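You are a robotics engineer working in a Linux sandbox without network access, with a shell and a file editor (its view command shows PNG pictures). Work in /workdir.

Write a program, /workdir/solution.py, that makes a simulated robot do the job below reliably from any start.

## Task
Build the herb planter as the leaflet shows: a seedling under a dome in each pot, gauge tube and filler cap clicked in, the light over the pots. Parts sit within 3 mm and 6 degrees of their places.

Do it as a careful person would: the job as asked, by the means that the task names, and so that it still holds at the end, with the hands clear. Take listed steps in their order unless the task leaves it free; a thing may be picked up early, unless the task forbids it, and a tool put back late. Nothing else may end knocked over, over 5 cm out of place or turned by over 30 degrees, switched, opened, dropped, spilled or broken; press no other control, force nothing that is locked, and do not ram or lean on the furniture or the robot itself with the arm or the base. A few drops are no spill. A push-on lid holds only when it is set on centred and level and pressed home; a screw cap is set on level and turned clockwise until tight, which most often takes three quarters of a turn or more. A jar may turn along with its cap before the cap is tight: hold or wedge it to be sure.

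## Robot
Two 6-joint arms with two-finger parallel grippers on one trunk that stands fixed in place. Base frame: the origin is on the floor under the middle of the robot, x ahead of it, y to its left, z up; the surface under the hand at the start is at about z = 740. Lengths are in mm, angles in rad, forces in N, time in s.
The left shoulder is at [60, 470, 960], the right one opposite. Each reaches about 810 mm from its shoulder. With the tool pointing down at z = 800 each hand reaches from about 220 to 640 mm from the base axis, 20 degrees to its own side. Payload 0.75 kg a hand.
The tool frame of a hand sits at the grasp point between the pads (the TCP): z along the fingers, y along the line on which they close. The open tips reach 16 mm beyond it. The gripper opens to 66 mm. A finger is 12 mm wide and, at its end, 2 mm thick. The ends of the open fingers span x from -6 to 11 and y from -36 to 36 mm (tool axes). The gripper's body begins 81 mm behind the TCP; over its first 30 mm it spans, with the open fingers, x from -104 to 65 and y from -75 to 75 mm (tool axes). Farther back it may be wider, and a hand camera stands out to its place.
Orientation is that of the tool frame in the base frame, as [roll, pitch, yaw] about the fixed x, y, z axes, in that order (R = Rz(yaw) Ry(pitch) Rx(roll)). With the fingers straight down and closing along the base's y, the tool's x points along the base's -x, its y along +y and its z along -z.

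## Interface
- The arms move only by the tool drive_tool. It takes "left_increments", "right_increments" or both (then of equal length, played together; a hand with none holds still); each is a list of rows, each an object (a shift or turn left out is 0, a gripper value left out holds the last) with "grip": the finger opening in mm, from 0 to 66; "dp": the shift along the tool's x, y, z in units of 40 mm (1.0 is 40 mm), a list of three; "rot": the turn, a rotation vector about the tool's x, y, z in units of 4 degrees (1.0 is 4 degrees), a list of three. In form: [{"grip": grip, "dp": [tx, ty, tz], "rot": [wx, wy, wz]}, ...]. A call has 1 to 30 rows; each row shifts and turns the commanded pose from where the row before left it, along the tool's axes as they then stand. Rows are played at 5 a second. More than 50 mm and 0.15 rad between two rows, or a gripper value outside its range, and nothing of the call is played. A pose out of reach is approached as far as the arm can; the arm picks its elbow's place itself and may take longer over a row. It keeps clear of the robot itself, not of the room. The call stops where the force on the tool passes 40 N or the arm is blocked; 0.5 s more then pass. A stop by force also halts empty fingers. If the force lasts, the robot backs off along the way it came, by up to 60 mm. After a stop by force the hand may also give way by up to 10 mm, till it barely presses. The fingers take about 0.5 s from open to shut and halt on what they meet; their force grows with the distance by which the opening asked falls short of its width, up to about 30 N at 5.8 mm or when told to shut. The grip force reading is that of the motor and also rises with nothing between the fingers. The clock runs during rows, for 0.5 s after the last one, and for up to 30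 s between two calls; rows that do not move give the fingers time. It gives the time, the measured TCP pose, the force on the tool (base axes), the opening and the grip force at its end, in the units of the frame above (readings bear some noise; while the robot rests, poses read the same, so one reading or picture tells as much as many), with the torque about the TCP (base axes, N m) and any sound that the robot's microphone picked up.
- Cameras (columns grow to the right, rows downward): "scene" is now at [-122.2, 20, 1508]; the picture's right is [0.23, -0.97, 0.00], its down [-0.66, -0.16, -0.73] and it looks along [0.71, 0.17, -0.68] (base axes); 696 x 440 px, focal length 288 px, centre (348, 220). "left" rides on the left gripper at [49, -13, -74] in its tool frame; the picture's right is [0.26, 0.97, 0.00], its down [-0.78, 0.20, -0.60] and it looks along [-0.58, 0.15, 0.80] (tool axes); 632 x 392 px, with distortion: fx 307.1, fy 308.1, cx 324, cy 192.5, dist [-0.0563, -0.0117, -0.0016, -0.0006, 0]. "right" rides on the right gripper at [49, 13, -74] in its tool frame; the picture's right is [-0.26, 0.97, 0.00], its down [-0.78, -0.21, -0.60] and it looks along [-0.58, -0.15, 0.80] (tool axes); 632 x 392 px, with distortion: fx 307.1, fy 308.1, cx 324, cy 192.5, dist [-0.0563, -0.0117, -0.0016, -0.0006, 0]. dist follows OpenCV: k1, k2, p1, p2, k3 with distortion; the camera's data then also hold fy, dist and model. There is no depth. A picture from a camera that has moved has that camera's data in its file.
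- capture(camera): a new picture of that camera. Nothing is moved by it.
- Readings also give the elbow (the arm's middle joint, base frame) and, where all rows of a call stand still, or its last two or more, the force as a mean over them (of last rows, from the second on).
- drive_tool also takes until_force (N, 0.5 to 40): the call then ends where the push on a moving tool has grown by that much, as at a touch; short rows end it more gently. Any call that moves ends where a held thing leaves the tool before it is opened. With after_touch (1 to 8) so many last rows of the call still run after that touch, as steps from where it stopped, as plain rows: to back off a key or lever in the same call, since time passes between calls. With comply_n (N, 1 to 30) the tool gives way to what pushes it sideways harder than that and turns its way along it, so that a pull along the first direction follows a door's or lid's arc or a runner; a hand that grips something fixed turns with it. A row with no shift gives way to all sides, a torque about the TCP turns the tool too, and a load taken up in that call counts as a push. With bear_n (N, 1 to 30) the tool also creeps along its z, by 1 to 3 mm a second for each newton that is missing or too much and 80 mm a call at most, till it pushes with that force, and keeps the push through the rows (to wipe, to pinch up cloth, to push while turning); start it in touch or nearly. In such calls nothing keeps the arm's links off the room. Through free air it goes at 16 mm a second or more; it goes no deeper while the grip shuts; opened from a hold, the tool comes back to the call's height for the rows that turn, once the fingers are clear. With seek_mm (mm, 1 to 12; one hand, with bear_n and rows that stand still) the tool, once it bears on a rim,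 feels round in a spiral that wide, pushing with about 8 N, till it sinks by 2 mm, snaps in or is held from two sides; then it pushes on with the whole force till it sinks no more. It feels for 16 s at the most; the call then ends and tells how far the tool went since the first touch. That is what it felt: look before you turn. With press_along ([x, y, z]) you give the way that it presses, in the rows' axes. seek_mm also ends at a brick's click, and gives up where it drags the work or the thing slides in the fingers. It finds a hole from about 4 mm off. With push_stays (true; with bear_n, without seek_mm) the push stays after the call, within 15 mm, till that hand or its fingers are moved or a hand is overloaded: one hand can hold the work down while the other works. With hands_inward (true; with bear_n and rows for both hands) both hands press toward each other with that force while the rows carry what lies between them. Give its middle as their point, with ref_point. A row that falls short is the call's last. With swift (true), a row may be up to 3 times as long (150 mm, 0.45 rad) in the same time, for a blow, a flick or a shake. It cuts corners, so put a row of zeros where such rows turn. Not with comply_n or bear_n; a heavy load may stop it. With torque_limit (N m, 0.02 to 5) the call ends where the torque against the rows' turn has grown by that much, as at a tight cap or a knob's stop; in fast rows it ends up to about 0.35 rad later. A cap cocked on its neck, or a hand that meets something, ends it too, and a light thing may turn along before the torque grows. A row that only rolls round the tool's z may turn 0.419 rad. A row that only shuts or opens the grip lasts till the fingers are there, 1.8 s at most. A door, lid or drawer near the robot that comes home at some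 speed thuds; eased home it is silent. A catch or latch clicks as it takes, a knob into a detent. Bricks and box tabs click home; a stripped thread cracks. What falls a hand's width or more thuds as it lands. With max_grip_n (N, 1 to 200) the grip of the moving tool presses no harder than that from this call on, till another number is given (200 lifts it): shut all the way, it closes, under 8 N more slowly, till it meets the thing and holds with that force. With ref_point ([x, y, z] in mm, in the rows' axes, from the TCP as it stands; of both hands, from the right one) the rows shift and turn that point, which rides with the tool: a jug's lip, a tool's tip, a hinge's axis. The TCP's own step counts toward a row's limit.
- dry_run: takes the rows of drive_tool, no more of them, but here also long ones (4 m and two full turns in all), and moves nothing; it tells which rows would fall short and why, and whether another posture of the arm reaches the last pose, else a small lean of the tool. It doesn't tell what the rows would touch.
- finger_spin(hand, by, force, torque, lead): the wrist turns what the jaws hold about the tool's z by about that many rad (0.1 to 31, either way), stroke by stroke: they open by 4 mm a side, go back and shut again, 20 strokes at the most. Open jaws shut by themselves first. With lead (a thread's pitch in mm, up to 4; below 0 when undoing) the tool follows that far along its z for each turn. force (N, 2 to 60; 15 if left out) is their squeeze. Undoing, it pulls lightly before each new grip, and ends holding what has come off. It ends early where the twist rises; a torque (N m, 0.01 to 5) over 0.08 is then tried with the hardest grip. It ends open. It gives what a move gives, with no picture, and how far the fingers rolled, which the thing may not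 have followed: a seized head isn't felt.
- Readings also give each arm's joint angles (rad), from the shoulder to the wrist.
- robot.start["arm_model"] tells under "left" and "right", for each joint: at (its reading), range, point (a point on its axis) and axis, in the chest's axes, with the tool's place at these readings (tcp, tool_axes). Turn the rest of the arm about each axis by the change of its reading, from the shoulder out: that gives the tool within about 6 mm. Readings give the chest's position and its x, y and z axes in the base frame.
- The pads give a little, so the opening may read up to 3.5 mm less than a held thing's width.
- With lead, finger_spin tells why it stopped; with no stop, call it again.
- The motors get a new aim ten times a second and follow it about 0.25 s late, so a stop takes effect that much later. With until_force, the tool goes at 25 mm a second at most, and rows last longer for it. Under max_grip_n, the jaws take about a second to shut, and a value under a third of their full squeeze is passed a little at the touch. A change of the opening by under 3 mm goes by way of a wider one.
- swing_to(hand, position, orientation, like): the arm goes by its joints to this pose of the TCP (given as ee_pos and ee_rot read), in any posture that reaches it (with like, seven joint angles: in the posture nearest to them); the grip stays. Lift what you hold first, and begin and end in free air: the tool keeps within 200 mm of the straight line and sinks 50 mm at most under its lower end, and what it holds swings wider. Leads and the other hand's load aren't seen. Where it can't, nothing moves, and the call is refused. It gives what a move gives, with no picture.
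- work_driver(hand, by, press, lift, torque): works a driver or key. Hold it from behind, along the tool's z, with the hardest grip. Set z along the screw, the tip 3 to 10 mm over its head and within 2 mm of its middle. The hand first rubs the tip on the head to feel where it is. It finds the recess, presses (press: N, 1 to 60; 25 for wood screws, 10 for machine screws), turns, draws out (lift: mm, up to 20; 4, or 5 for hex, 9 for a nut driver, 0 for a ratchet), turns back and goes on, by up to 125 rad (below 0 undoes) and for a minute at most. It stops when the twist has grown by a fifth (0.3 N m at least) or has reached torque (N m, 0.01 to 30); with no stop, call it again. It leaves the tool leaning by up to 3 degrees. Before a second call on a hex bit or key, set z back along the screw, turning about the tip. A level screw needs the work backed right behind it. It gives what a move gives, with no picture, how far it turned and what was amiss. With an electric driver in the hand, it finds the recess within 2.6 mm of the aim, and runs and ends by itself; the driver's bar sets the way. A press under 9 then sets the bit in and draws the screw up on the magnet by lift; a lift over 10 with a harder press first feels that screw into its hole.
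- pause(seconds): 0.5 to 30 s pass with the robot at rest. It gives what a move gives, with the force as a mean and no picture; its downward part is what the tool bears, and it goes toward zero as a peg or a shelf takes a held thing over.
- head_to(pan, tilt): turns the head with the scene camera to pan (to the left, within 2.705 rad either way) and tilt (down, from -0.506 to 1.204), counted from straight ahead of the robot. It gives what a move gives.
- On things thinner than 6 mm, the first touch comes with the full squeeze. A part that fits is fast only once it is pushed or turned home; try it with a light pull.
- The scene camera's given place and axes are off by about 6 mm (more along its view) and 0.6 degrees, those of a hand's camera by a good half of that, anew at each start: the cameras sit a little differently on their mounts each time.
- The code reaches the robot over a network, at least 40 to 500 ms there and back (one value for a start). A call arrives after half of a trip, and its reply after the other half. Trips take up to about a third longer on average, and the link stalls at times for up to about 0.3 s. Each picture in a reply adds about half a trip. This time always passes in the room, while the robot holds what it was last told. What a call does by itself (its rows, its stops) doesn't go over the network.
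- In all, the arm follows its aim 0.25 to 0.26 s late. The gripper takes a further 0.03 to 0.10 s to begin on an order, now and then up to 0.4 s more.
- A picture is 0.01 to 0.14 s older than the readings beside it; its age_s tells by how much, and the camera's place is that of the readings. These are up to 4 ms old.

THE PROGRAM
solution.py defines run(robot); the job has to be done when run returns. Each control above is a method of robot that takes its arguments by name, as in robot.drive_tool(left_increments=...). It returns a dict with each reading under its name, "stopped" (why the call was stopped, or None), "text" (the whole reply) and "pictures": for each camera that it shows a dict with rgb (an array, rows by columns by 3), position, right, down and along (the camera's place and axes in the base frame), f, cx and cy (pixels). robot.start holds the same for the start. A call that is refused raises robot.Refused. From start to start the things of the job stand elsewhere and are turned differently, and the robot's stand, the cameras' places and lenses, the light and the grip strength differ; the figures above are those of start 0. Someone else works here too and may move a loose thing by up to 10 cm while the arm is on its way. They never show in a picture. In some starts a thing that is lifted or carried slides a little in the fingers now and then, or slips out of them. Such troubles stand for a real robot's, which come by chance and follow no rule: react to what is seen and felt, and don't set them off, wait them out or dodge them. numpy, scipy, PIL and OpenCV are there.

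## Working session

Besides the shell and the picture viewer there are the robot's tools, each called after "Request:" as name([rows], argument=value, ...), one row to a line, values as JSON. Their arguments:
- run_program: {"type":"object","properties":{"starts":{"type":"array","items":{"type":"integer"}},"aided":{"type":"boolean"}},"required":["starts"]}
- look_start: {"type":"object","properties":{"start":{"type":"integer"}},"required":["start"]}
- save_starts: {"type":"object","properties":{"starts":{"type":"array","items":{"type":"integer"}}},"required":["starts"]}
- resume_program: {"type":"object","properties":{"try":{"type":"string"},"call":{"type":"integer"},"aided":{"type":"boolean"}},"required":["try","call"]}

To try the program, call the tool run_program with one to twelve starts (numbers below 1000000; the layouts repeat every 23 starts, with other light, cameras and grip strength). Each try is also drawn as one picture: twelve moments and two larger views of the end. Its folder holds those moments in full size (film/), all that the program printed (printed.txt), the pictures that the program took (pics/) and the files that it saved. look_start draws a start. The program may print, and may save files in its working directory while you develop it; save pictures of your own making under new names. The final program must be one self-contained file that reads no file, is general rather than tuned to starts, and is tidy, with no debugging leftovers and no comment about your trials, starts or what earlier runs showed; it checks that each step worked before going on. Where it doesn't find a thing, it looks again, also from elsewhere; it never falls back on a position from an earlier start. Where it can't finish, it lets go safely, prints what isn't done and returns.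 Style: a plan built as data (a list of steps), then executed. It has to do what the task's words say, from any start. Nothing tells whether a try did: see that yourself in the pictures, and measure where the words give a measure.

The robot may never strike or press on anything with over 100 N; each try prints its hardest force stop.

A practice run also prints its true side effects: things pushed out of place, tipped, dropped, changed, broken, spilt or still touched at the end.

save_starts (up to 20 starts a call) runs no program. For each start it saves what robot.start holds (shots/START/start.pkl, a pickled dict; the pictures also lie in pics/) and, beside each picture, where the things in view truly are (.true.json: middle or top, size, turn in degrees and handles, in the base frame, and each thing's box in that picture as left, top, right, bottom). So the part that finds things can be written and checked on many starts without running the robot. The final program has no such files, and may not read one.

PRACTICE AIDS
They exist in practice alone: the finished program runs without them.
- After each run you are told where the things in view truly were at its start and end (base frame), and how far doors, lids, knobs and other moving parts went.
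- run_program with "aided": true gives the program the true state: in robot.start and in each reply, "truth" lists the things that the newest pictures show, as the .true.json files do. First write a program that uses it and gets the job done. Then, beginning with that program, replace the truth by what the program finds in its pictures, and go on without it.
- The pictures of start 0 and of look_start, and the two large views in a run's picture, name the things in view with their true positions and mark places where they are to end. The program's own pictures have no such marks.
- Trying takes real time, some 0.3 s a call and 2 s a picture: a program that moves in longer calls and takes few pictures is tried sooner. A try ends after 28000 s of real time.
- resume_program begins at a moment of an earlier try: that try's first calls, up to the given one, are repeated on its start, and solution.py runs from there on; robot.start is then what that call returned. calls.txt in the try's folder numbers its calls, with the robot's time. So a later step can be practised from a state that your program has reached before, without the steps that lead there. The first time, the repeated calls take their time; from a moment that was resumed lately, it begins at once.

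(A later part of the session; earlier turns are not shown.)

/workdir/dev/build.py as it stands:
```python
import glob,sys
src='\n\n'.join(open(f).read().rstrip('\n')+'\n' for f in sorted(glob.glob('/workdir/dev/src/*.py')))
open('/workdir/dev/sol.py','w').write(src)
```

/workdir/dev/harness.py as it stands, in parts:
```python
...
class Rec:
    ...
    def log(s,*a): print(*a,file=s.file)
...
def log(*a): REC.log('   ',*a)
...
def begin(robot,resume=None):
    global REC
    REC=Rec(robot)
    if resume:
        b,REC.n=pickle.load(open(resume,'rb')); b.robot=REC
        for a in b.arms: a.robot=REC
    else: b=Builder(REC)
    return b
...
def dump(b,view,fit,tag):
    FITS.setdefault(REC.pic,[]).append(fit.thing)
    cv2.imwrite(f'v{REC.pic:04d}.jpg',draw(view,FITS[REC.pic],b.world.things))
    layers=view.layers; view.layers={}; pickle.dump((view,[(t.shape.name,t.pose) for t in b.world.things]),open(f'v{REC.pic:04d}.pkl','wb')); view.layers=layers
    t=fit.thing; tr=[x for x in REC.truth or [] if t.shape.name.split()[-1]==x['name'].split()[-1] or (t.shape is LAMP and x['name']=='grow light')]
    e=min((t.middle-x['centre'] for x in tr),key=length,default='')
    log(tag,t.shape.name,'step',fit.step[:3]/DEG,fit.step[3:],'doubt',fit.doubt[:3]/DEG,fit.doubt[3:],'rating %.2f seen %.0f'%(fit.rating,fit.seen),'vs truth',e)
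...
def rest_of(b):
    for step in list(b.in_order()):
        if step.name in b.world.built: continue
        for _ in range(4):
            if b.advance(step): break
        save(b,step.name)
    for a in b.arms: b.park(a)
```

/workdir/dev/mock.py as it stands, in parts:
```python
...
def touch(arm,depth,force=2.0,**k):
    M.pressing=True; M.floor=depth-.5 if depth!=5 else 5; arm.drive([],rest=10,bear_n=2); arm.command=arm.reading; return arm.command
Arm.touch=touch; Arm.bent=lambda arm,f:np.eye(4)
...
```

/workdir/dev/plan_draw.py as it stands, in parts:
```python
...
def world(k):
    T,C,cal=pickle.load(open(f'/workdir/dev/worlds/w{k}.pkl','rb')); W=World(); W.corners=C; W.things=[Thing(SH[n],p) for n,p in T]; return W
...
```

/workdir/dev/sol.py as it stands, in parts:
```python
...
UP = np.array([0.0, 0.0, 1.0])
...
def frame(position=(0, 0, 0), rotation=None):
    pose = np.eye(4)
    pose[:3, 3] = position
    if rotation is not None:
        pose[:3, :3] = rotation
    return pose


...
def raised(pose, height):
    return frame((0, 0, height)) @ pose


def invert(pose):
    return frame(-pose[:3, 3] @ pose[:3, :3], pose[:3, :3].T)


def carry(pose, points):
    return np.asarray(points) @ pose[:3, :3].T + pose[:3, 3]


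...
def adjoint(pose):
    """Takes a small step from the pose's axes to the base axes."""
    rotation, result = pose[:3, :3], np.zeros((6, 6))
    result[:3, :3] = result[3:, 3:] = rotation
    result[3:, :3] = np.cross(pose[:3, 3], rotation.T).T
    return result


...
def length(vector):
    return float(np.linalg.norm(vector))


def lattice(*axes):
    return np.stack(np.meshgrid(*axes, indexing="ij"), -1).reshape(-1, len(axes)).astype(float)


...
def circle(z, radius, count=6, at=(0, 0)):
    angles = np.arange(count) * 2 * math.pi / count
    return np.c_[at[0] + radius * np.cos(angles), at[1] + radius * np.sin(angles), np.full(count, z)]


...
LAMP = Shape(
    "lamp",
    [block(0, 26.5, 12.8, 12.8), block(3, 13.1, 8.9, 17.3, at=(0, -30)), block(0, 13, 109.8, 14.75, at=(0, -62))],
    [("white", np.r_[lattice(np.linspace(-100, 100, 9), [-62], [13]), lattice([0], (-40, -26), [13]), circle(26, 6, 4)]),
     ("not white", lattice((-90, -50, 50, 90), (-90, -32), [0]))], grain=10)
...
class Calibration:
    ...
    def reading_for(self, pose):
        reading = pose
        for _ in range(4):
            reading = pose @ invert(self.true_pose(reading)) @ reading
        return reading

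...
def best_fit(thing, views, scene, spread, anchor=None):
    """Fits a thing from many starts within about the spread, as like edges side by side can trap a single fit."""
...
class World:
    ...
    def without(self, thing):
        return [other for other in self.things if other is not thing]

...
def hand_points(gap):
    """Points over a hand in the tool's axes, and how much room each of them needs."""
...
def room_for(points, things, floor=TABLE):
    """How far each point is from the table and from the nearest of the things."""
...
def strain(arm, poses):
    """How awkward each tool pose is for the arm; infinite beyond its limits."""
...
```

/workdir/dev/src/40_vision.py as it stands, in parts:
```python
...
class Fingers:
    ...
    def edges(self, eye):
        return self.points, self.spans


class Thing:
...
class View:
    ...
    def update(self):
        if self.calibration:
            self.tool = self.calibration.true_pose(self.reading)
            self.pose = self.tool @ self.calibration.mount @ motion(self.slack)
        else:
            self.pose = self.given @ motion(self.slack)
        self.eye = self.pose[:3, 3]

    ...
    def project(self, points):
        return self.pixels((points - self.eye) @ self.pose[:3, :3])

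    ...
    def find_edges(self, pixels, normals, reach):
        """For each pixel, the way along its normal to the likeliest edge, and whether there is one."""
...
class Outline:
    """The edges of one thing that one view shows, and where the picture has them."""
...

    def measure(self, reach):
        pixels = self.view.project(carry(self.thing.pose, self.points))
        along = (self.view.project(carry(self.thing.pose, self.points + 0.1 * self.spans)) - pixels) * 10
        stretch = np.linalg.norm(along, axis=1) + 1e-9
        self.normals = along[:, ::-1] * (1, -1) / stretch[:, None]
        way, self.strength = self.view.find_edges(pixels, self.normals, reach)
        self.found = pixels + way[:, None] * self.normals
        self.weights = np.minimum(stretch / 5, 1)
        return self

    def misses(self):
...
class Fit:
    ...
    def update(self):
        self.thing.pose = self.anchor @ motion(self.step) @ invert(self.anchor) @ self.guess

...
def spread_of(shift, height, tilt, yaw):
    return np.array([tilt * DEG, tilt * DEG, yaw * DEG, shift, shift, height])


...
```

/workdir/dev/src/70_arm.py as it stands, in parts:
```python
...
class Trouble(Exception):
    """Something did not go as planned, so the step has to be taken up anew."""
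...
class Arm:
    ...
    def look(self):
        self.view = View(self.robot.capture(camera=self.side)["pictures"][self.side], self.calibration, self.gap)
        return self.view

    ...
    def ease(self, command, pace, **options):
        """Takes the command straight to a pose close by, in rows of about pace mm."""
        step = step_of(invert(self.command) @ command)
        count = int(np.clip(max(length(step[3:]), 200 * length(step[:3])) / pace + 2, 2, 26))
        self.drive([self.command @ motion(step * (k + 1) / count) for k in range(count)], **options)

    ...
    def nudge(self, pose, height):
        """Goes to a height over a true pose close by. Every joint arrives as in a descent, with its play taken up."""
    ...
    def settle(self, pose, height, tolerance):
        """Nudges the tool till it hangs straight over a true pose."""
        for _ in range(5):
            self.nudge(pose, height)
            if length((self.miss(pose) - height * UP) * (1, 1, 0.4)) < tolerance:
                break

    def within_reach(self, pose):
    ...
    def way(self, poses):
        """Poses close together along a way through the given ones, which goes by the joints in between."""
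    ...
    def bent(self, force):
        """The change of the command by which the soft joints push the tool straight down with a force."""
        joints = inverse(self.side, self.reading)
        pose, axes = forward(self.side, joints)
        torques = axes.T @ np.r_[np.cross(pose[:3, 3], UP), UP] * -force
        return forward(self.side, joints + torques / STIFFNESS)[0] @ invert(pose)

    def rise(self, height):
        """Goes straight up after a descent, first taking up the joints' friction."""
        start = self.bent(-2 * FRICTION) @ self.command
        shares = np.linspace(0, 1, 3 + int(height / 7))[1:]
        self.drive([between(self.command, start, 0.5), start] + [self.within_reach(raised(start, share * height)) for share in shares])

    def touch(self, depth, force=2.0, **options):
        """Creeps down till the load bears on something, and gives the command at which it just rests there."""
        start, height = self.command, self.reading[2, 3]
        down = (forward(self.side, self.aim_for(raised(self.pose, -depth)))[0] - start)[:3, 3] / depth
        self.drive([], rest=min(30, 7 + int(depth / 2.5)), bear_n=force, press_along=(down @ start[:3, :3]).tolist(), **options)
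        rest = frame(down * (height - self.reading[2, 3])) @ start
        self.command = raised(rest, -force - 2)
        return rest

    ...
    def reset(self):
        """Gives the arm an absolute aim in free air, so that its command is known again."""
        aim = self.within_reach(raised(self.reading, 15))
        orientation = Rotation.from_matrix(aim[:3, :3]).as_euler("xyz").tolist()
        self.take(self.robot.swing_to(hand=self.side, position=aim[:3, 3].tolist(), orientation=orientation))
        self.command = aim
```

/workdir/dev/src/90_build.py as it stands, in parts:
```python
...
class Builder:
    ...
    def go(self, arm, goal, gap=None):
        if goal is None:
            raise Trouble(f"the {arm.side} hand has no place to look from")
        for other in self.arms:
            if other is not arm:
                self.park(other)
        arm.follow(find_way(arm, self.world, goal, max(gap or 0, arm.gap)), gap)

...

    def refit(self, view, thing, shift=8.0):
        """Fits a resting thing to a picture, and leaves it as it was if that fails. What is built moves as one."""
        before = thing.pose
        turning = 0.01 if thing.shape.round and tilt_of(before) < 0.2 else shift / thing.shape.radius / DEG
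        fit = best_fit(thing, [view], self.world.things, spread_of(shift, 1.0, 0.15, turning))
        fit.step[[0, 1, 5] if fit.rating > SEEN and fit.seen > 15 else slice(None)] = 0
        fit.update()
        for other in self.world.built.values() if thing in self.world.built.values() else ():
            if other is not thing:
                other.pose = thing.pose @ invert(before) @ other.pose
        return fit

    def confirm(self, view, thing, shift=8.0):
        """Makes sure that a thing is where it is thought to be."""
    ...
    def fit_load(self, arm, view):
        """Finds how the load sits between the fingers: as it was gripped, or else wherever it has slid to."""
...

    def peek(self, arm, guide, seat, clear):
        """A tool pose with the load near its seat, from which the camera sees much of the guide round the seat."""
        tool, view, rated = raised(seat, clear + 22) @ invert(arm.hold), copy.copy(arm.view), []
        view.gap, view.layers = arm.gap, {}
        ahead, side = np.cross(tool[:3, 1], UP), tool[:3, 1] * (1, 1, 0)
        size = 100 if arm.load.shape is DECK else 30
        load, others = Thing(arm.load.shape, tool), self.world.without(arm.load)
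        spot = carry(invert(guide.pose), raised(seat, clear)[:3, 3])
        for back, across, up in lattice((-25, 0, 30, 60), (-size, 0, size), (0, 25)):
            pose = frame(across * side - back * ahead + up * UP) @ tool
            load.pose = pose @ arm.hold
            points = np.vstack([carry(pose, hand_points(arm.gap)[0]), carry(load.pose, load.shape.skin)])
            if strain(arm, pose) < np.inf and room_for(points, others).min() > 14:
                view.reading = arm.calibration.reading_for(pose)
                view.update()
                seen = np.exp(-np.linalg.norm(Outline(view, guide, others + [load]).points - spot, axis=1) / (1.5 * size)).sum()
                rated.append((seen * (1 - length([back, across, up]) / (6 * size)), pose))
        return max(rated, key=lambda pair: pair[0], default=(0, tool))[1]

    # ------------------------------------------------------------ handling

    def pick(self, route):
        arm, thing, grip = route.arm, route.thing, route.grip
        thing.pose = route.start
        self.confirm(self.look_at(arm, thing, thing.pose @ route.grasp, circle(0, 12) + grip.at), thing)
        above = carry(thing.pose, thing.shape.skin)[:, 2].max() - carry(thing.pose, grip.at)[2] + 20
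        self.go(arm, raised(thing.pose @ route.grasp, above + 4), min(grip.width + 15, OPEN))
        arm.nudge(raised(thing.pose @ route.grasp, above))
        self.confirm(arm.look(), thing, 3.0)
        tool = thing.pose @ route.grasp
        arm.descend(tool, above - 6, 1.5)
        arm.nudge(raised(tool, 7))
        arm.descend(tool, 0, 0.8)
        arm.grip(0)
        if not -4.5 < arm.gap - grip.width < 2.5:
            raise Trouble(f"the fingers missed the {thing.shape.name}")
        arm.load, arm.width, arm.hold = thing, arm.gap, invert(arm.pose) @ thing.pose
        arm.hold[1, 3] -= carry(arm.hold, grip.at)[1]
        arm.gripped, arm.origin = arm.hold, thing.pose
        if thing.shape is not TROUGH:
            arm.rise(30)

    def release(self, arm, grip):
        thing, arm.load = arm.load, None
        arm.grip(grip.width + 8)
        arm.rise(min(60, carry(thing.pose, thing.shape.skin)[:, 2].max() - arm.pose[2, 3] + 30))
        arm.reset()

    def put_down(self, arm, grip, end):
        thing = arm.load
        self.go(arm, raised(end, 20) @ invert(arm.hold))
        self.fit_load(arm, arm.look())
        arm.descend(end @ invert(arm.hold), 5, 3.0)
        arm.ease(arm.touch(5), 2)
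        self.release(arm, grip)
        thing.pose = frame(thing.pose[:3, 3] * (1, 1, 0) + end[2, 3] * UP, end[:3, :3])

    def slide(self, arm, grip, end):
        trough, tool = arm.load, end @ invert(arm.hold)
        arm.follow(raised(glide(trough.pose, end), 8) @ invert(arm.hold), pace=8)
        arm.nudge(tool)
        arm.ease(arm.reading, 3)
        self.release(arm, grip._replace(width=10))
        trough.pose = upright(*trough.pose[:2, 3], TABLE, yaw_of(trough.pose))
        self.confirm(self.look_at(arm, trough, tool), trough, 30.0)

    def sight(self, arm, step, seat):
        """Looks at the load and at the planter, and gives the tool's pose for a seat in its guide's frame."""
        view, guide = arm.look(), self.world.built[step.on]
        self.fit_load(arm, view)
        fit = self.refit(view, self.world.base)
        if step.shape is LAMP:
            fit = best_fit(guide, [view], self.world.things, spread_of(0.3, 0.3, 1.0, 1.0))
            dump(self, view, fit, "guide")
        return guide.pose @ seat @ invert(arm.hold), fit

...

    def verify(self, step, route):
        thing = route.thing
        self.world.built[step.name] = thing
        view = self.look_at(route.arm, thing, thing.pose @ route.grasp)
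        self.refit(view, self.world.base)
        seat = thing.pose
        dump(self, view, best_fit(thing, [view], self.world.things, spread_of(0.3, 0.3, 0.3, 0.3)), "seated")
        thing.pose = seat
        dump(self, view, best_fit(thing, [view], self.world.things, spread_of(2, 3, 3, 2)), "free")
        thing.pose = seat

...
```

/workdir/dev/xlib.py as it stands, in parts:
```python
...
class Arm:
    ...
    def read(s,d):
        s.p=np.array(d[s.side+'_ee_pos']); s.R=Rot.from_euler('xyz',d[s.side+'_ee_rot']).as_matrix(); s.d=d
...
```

View /tmp/v.png

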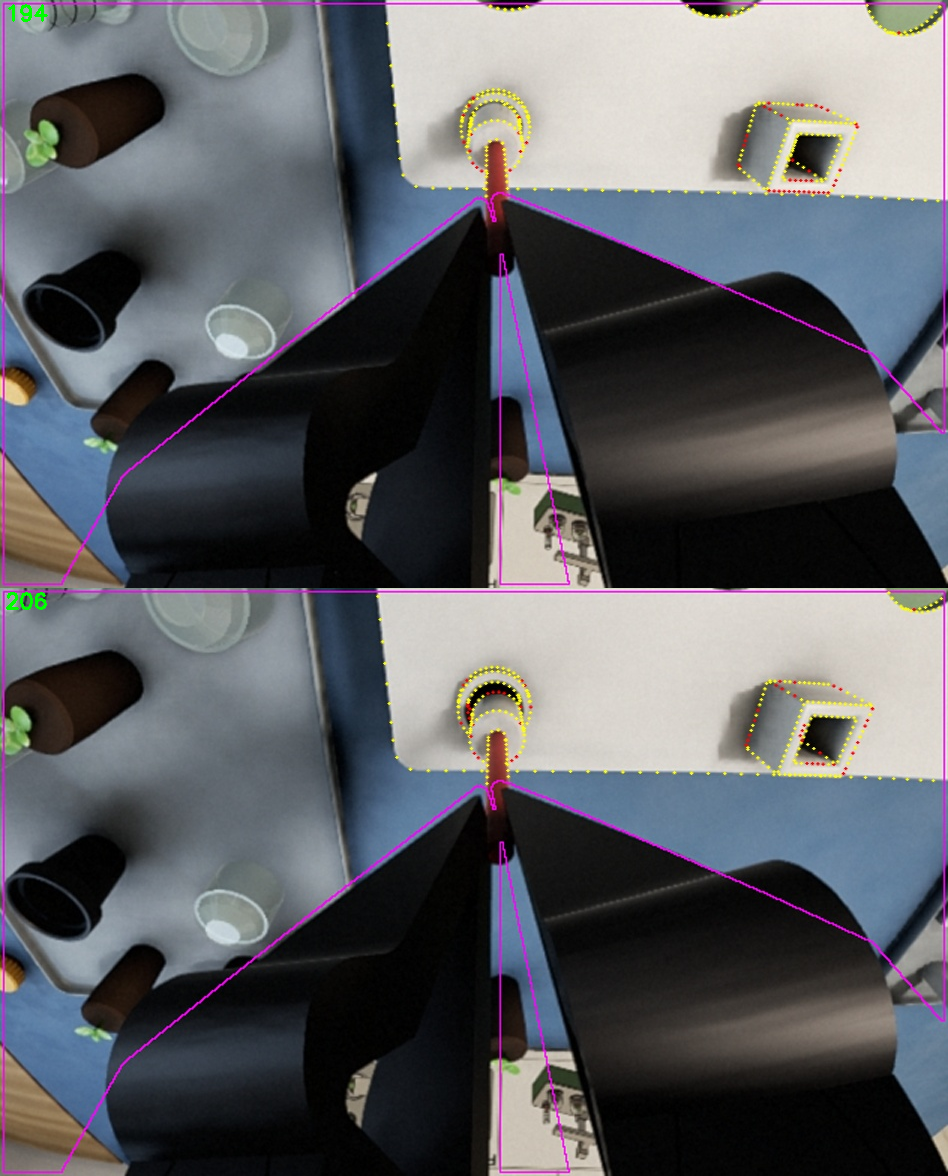

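```bash
cd /workdir/dev; python - <<'E'
def sub(p,*pairs):
    p='/workdir/dev/src/'+p; s=open(p).read()
    for a,b in zip(pairs[::2],pairs[1::2]):
        assert s.count(a)==1,(p,a,s.count(a)); s=s.replace(a,b)
    open(p,'w').write(s)
open('/workdir/dev/ed.py','w').write('''def sub(p,*pairs):
    p='/workdir/dev/src/'+p; s=open(p).read()
    for a,b in zip(pairs[::2],pairs[1::2]):
        assert s.count(a)==1,(p,a,s.count(a)); s=s.replace(a,b)
    open(p,'w').write(s)
def cut(p,a,b,new):
    p='/workdir/dev/src/'+p; s=open(p).read(); i=s.index(a); j=s.index(b,i) if b else len(s)
    open(p,'w').write(s[:i]+new+s[j:])
''')
from ed import *
sub('40_vision.py','''    def measure(self, reach):
        pixels = self.view.project(carry(self.thing.pose, self.points))
''','''    def trace(self):
        """Where the edges should show, with their normals and weights."""
        pixels = self.view.project(carry(self.thing.pose, self.points))
''','''        self.normals = along[:, ::-1] * (1, -1) / stretch[:, None]
        way, self.strength = self.view.find_edges(pixels, self.normals, reach)
        self.found = pixels + way[:, None] * self.normals
        self.weights = np.minimum(stretch / 5, 1)
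        return self
''','''        self.normals, self.weights = along[:, ::-1] * (1, -1) / stretch[:, None], np.minimum(stretch / 5, 1)
        return pixels

    def measure(self, reach):
        pixels = self.trace()
        way, self.strength = self.view.find_edges(pixels, self.normals, reach)
        self.found = pixels + way[:, None] * self.normals
        return self

    def doubt(self, point):
        """How unsure these edges would leave the place of a point of the thing, in mm."""
        self.trace()
        slopes = (self.slopes() @ adjoint(frame(point)))[:, 2:] * (0.01, 1, 1, 1)
        matrix = slopes.T @ (self.weights[:, None] * slopes) / (1 + self.weights.sum() / 80)
        return math.sqrt(np.trace(np.linalg.inv(matrix + np.diag([0.02, 0.02, 0.02, 1.0]))[:3, :3]))
''')
sub('70_arm.py','''        for _ in range(5):
            self.nudge(pose, height)
            if length((self.miss(pose) - height * UP) * (1, 1, 0.4)) < tolerance:
                break
''','''        miss = 0 * UP
        for gain in (1.0, 0.9, 0.7, 0.6, 0.5, 0.6, 0.5):
            self.nudge(frame((1 - gain) * miss) @ pose, height)
            miss = self.miss(pose) - height * UP
            if length(miss * (1, 1, 0.3)) < tolerance:
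                break
''','def touch(self, depth, force=2.0','def touch(self, depth, force=3.0','7 + int(depth / 2.5)','7 + int(depth / 2.2)')
cut('90_build.py','    def peek(','    # ------------------------------------------------------------ handling','''    def peek(self, arm, guide, seat, clear):
        """A tool pose with the load near its seat, from which the camera has a good view of the guide."""
        tool, view, rated = raised(seat, clear + 22) @ invert(arm.hold), copy.copy(arm.view), []
        view.gap, view.layers = arm.gap, {}
        ahead, side = np.cross(tool[:3, 1], UP), tool[:3, 1] * (1, 1, 0)
        size = 30 + arm.load.shape.radius / 3
        load, others = Thing(arm.load.shape, tool), self.world.without(arm.load)
        for back, across, up in lattice((-1, 0, 1, 2), (-2, -1, 0, 1, 2), (0, 0.8)) * size:
            pose = frame(across * side - back * ahead + up * UP) @ tool
            load.pose = pose @ arm.hold
            points = np.vstack([carry(pose, hand_points(arm.gap)[0]), carry(load.pose, load.shape.skin)])
            if strain(arm, pose) < np.inf and room_for(points, others).min() > 14:
                view.reading = arm.calibration.reading_for(pose)
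                view.update()
                outline = Outline(view, guide, others + [load])
                if len(outline.points) > 10:
                    rated.append((outline.doubt(raised(seat, clear)[:3, 3]) + 10 / len(outline.points) + length([back, across, up]) / (12 * size), pose))
        return min(rated, key=lambda pair: pair[0], default=(0, tool))[1]

''')
sub('90_build.py','''        arm.nudge(raised(thing.pose @ route.grasp, above))
''','''        arm.nudge(thing.pose @ route.grasp, above)
''','''        arm.descend(tool, above - 6, 1.5)
        arm.nudge(raised(tool, 7))
        arm.descend(tool, 0, 0.8)
''','''        arm.settle(tool, above - 7, 2.0)
        arm.settle(tool, 0, 1.2)
''','arm.descend(end @ invert(arm.hold), 5, 3.0)','arm.settle(end @ invert(arm.hold), 6, 3.0)','''        arm.nudge(tool)
''','''        arm.nudge(tool, 0)
''','''    def refit(self, view, thing, shift=8.0):
        """Fits a resting thing to a picture, and leaves it as it was if that fails. What is built moves as one."""''','''    def refit(self, view, thing, shift, least=15):
        """Fits a resting thing to a picture that shows at least so much of its edges. What is built moves as one."""''','fit.seen > 15','fit.seen > least')
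cut('90_build.py','    def sight(','    def verify(','''    def sight(self, arm, step, seat, first=False):
        """Looks at the load and at the planter, and gives the tool's pose for a seat in its guide's frame."""
        view, guide = arm.look(), self.world.built[step.on]
        self.fit_load(arm, view)
        if first:
            self.confirm(view, self.world.base, 3.0)
        else:
            self.refit(view, self.world.base, 1.0, 90)
        if step.shape is LAMP:
            fit = best_fit(guide, [view], self.world.things, spread_of(0.3, 0.3, 1.0, 1.0))
            dump(self, view, fit, "guide")
        return guide.pose @ seat @ invert(arm.hold)

    def insert(self, step, route):
        arm, guide = route.arm, self.world.built[step.on]
        seat = invert(guide.pose) @ raised(route.end, -step.drop)
        self.go(arm, self.peek(arm, guide if step.shape is LAMP else self.world.base, guide.pose @ seat, step.clear))
        tool = self.sight(arm, step, seat, first=True)
        self.go(arm, raised(tool, step.clear + 16))
        arm.nudge(tool, step.clear + 10)
        tool = self.sight(arm, step, seat)
        if step.entry < step.clear - 5:
            arm.settle(tool, step.clear + 4, 1.5)
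        if step.drop:
            arm.settle(tool, step.drop + 12, 1.2)
            arm.nudge(tool, step.drop)
        else:
            self.seat(arm, step, seat, tool)
        self.release(arm, route.grip)
        route.thing.pose = guide.pose @ seat

    def seat(self, arm, step, seat, tool):
        """Feels the load into its seat, trying beside the aim if it stands on the rim."""
        for aside in (0 * UP, 0 * UP, *circle(0, 1.0, 5)):
            arm.settle(frame(aside) @ tool, step.entry + 4.5, 0.6)
            rest = arm.touch(step.entry + 5)
            log("touched", arm.miss(tool))
            for force in (10, 16, 22) if step.clicks else (6,):
                if step.clicks or arm.miss(tool)[2] > 3:
                    height = arm.reading[2, 3]
                    arm.ease(arm.bent(force) @ rest, 3, rest=3)
                    clicked = "snap" in arm.report
                    log("pressed", force, arm.miss(tool))
                    rest = raised(rest, min(0, arm.reading[2, 3] - height))
                    if clicked:
                        break
            arm.ease(rest, 4)
            log("rested", arm.miss(tool))
            if arm.miss(tool)[2] < 3.5:
                return
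            self.sight(arm, step, seat)
            arm.rise(step.entry + 20 - arm.miss(tool)[2])
            arm.reset()
            arm.nudge(tool, step.entry + 10)
            tool = self.sight(arm, step, seat)
        raise Trouble(f"the {step.name} does not go into its seat")

''')
sub('90_build.py','''        self.refit(view, self.world.base)
        seat = thing.pose''','''        self.refit(view, self.world.base, 3.0)
        seat = thing.pose''')
E
sed -i 's/M.floor=depth-.5 if depth!=5 else 5/M.floor=depth-.5 if depth!=5 else 6/' mock.py; python build.py; python mock.py "[14]"
cat > ../solution.py <<'E'
import sys; sys.path.insert(0,'/workdir/dev')
from harness import *
def run(robot):
    rest_of(begin(robot,'/workdir/runs/022_start0/cp_site.pkl'))
E
```

```text
14 cpu 39 sim 855 calls 360 pics 99 21 
     0 float little seen deck 4
     0 gauge tube little seen deck 11
```

Request:
resume_program(try="022_start0", call=111, aided=true)

```text
start 0: the program crashed; ended at 276 s after 12 calls; force stops 0; side effects: planter deck is still touched; picture: runs/026_start0/film.png
truly, at the start (base frame, mm): planter trough middle [522.0, -31.0, 770.0], turned -91.0 degrees; planter deck middle [480.0, 384.0, 763.0], turned 180.0 degrees; seedling pot middle [376.0, -125.0, 766.0], turned -120.0 degrees; basil seedling middle [608.0, -379.0, 780.0], turned -98.0 degrees; seedling dome middle [538.0, -281.0, 765.0], turned -110.0 degrees; seedling pot middle [752.0, -350.0, 766.0], turned -96.0 degrees; basil seedling middle [295.0, -207.0, 776.0], turned -163.0 degrees; seedling dome middle [522.0, -570.0, 761.0], turned 11.0 degrees; seedling pot middle [385.0, 115.0, 766.0], turned 65.0 degrees; basil seedling middle [407.0, -316.0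, 780.0], turned 133.0 degrees; seedling dome middle [368.0, -250.0, 765.0], turned -9.0 degrees; seedling pot middle [618.0, -304.0, 770.0], turned 21.0 degrees; basil seedling middle [633.0, -111.0, 776.0], turned -130.0 degrees; seedling dome middle [426.0, -395.0, 765.0], turned -2.0 degrees; level float middle [568.0, -444.0, 788.0], turned -91.0 degrees; light post middle [604.0, 250.0, 809.0], turned -90.0 degrees
truly, at the end (base frame, mm): planter trough middle [341.0, -12.0, 770.0], turned -89.0 degrees; planter deck middle [236.0, 102.0, 848.0], turned -85.0 degrees; seedling pot middle [516.0, -373.0, 770.0], turned -150.0 degrees; basil seedling middle [608.0, -379.0, 780.0], turned -98.0 degrees; seedling dome middle [538.0, -281.0, 765.0], turned -110.0 degrees; seedling pot middle [752.0, -350.0, 766.0], turned -96.0 degrees; basil seedling middle [295.0, -207.0, 776.0], turned -163.0 degrees; seedling dome middle [522.0, -570.0, 761.0], turned 11.0 degrees; seedling pot middle [322.0, 515.0, 766.0], turned 148.0 degrees; basil seedling middle [407.0, -316.0, 780.0], turned 133.0 degrees; seedling dome middle [368.0, -250.0, 765.0], turned -9.0 degrees; seedling pot middle [618.0, -304.0, 770.0], turned 21.0 degrees; basil seedling middle [633.0, -111.0, 776.0], turned -130.0 degrees; seedling dome middle [426.0, -395.0, 765.0], turned -2.0 degrees; level float middle [568.0, -444.0, 788.0], turned -91.0 degrees; light post middle [604.0, 250.0, 809.0], turned -90.0 degrees
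Traceback (most recent call last):
  File "solution.py", line 4, in run
    rest_of(begin(robot,'/workdir/runs/022_start0/cp_site.pkl'))
    ~~~~~~~^^^^^^^^^^^^^^^^^^^^^^^^^^^^^^^^^^^^^^^^^^^^^^^^^^^^^
  File "/workdir/dev/harness.py", line 82, in rest_of
    if b.advance(step): break
       ~~~~~~~~~^^^^^^
  File "/workdir/dev/sol.py", line 1791, in advance
    self.insert(step, route)
    ~~~~~~~~~~~^^^^^^^^^^^^^
  File "/workdir/dev/sol.py", line 1716, in insert
    self.go(arm, self.peek(arm, guide if step.shape is LAMP else self.world.base, guide.pose @ seat, step.clear))
    ~~~~~~~^^^^^^^^^^^^^^^^^^^^^^^^^^^^^^^^^^^^^^^^^^^^^^^^^^^^^^^^^^^^^^^^^^^^^^^^^^^^^^^^^^^^^^^^^^^^^^^^^^^^^^
  File "/workdir/dev/sol.py", line 1580, in go
    arm.follow(find_way(arm, self.world, goal, max(gap or 0, arm.gap)), gap)
    ~~~~~~~~~~^^^^^^^^^^^^^^^^^^^^^^^^^^^^^^^^^^^^^^^^^^^^^^^^^^^^^^^^^^^^^^
  File "/workdir/dev/sol.py", line 1206, in follow
    self.drive([commands[i] @ motion((place - i) * steps[i]) for i, place in zip(indices, places)], grip)
    ~~~~~~~~~~^^^^^^^^^^^^^^^^^^^^^^^^^^^^^^^^^^^^^^^^^^^^^^^^^^^^^^^^^^^^^^^^^^^^^^^^^^^^^^^^^^^^^^^^^^^
  File "/workdir/dev/harness.py", line 67, in drive
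    CMD['c']=arm.command; return _drive(arm,*a,**k)
                                 ~~~~~~^^^^^^^^^^^^
  File "/workdir/dev/sol.py", line 1143, in drive
    raise Trouble(f"the {self.side} hand stopped: {reply['stopped']}")
sol.Trouble: the left hand stopped: stopped in row 24 (left hand): the arm was blocked; the commanded pose is now the measured one
```

```bash
cd /workdir/dev; ls -la . src; wc -l src/*.py
```

```text
.:
total 332
drwxr-xr-x 6 agent agent  4096 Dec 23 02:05 .
drwxr-xr-x 7 agent agent  4096 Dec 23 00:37 ..
drwxr-xr-x 2 agent agent  4096 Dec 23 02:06 __pycache__
-rw-r--r-- 1 agent agent   161 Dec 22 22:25 build.py
-rw-r--r-- 1 agent agent   315 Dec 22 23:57 cache_worlds.py
-rw-r--r-- 1 agent agent  3920 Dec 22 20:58 deckfit.py
-rw-r--r-- 1 agent agent  1591 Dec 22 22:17 design.py
-rw-r--r-- 1 agent agent  3626 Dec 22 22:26 dims.py
-rw-r--r-- 1 agent agent  4503 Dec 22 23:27 dv.py
-rw-r--r-- 1 agent agent   350 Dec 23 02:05 ed.py
-rw-r--r-- 1 agent agent  1971 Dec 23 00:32 exp.py
-rw-r--r-- 1 agent agent  4486 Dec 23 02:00 harness.py
-rw-r--r-- 1 agent agent  1941 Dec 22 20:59 kin0.py
-rw-r--r-- 1 agent agent  4380 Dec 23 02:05 mock.py
-rw-r--r-- 1 agent agent   795 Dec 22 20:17 mosaic.py
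-rw-r--r-- 1 agent agent  1341 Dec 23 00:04 plan_draw.py
-rw-r--r-- 1 agent agent   674 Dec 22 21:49 plot.py
-rw-r--r-- 1 agent agent   765 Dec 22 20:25 show.py
-rw-r--r-- 1 agent agent 90638 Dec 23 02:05 sol.py
drwxr-xr-x 2 agent agent  4096 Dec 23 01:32 src
drwxr-xr-x 2 agent agent  4096 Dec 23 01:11 src_old1
-rw-r--r-- 1 agent agent   693 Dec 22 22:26 t1.py
-rw-r--r-- 1 agent agent   117 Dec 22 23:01 t10.py
-rw-r--r-- 1 agent agent   514 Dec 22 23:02 t11.py
-rw-r--r-- 1 agent agent   812 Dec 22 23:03 t12.py
-rw-r--r-- 1 agent agent   679 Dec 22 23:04 t13.py
-rw-r--r-- 1 agent agent  1856 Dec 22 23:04 t14.py
-rw-r--r-- 1 agent agent   658 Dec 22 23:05 t15.py
-rw-r--r-- 1 agent agent  1360 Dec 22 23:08 t16.py
-rw-r--r-- 1 agent agent   684 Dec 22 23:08 t17.py
-rw-r--r-- 1 agent agent   698 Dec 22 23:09 t18.py
-rw-r--r-- 1 agent agent   788 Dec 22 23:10 t19.py
-rw-r--r-- 1 agent agent  2788 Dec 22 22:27 t2.py
-rw-r--r-- 1 agent agent   427 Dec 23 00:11 t20.py
-rw-r--r-- 1 agent agent   398 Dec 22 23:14 t21.py
-rw-r--r-- 1 agent agent   274 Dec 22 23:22 t22.py
-rw-r--r-- 1 agent agent   964 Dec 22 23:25 t23.py
-rw-r--r-- 1 agent agent   710 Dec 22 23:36 t24.py
-rw-r--r-- 1 agent agent   876 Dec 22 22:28 t3.py
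-rw-r--r-- 1 agent agent   428 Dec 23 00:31 t30.py
-rw-r--r-- 1 agent agent   964 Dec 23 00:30 t31.py
-rw-r--r-- 1 agent agent  1237 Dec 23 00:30 t32.py
-rw-r--r-- 1 agent agent   692 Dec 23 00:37 t33.py
-rw-r--r-- 1 agent agent   852 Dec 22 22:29 t4.py
-rw-r--r-- 1 agent agent  1364 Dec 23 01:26 t40.py
-rw-r--r-- 1 agent agent   442 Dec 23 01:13 t41.py
-rw-r--r-- 1 agent agent  2682 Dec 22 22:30 t5.py
-rw-r--r-- 1 agent agent   519 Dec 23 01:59 t50.py
-rw-r--r-- 1 agent agent   720 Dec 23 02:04 t51.py
-rw-r--r-- 1 agent agent   826 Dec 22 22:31 t6.py
-rw-r--r-- 1 agent agent  1787 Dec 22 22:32 t7.py
-rw-r--r-- 1 agent agent  1175 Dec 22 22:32 t8.py
-rw-r--r-- 1 agent agent   226 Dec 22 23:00 t9.py
-rwxr-xr-x 1 agent agent   357 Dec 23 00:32 tr.sh
-rw-r--r-- 1 agent agent  1769 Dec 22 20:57 vis.py
-rw-r--r-- 1 agent agent   369 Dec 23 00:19 vs.py
drwxr-xr-x 2 agent agent  4096 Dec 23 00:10 worlds
-rw-r--r-- 1 agent agent  3478 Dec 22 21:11 xlib.py

src:
total 124
drwxr-xr-x 2 agent agent  4096 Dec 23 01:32 .
drwxr-xr-x 6 agent agent  4096 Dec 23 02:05 ..
-rw-r--r-- 1 agent agent   636 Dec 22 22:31 00_head.py
-rw-r--r-- 1 agent agent  1878 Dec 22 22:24 10_geometry.py
-rw-r--r-- 1 agent agent  7985 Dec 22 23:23 20_shapes.py
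-rw-r--r-- 1 agent agent  3487 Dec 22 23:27 25_parts.py
-rw-r--r-- 1 agent agent  4178 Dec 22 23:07 30_kinematics.py
-rw-r--r-- 1 agent agent 16960 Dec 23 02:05 40_vision.py
-rw-r--r-- 1 agent agent 10027 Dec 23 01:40 50_search.py
-rw-r--r-- 1 agent agent  7236 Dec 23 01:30 60_world.py
-rw-r--r-- 1 agent agent  8536 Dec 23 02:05 70_arm.py
-rw-r--r-- 1 agent agent  1331 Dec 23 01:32 75_plan.py
-rw-r--r-- 1 agent agent 15455 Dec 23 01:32 80_planning.py
-rw-r--r-- 1 agent agent 12907 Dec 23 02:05 90_build.py
   22 src/00_head.py
   80 src/10_geometry.py
  147 src/20_shapes.py
   53 src/25_parts.py
   82 src/30_kinematics.py
  339 src/40_vision.py
  194 src/50_search.py
  144 src/60_world.py
  161 src/70_arm.py
   18 src/75_plan.py
  280 src/80_planning.py
  258 src/90_build.py
 1778 total
```

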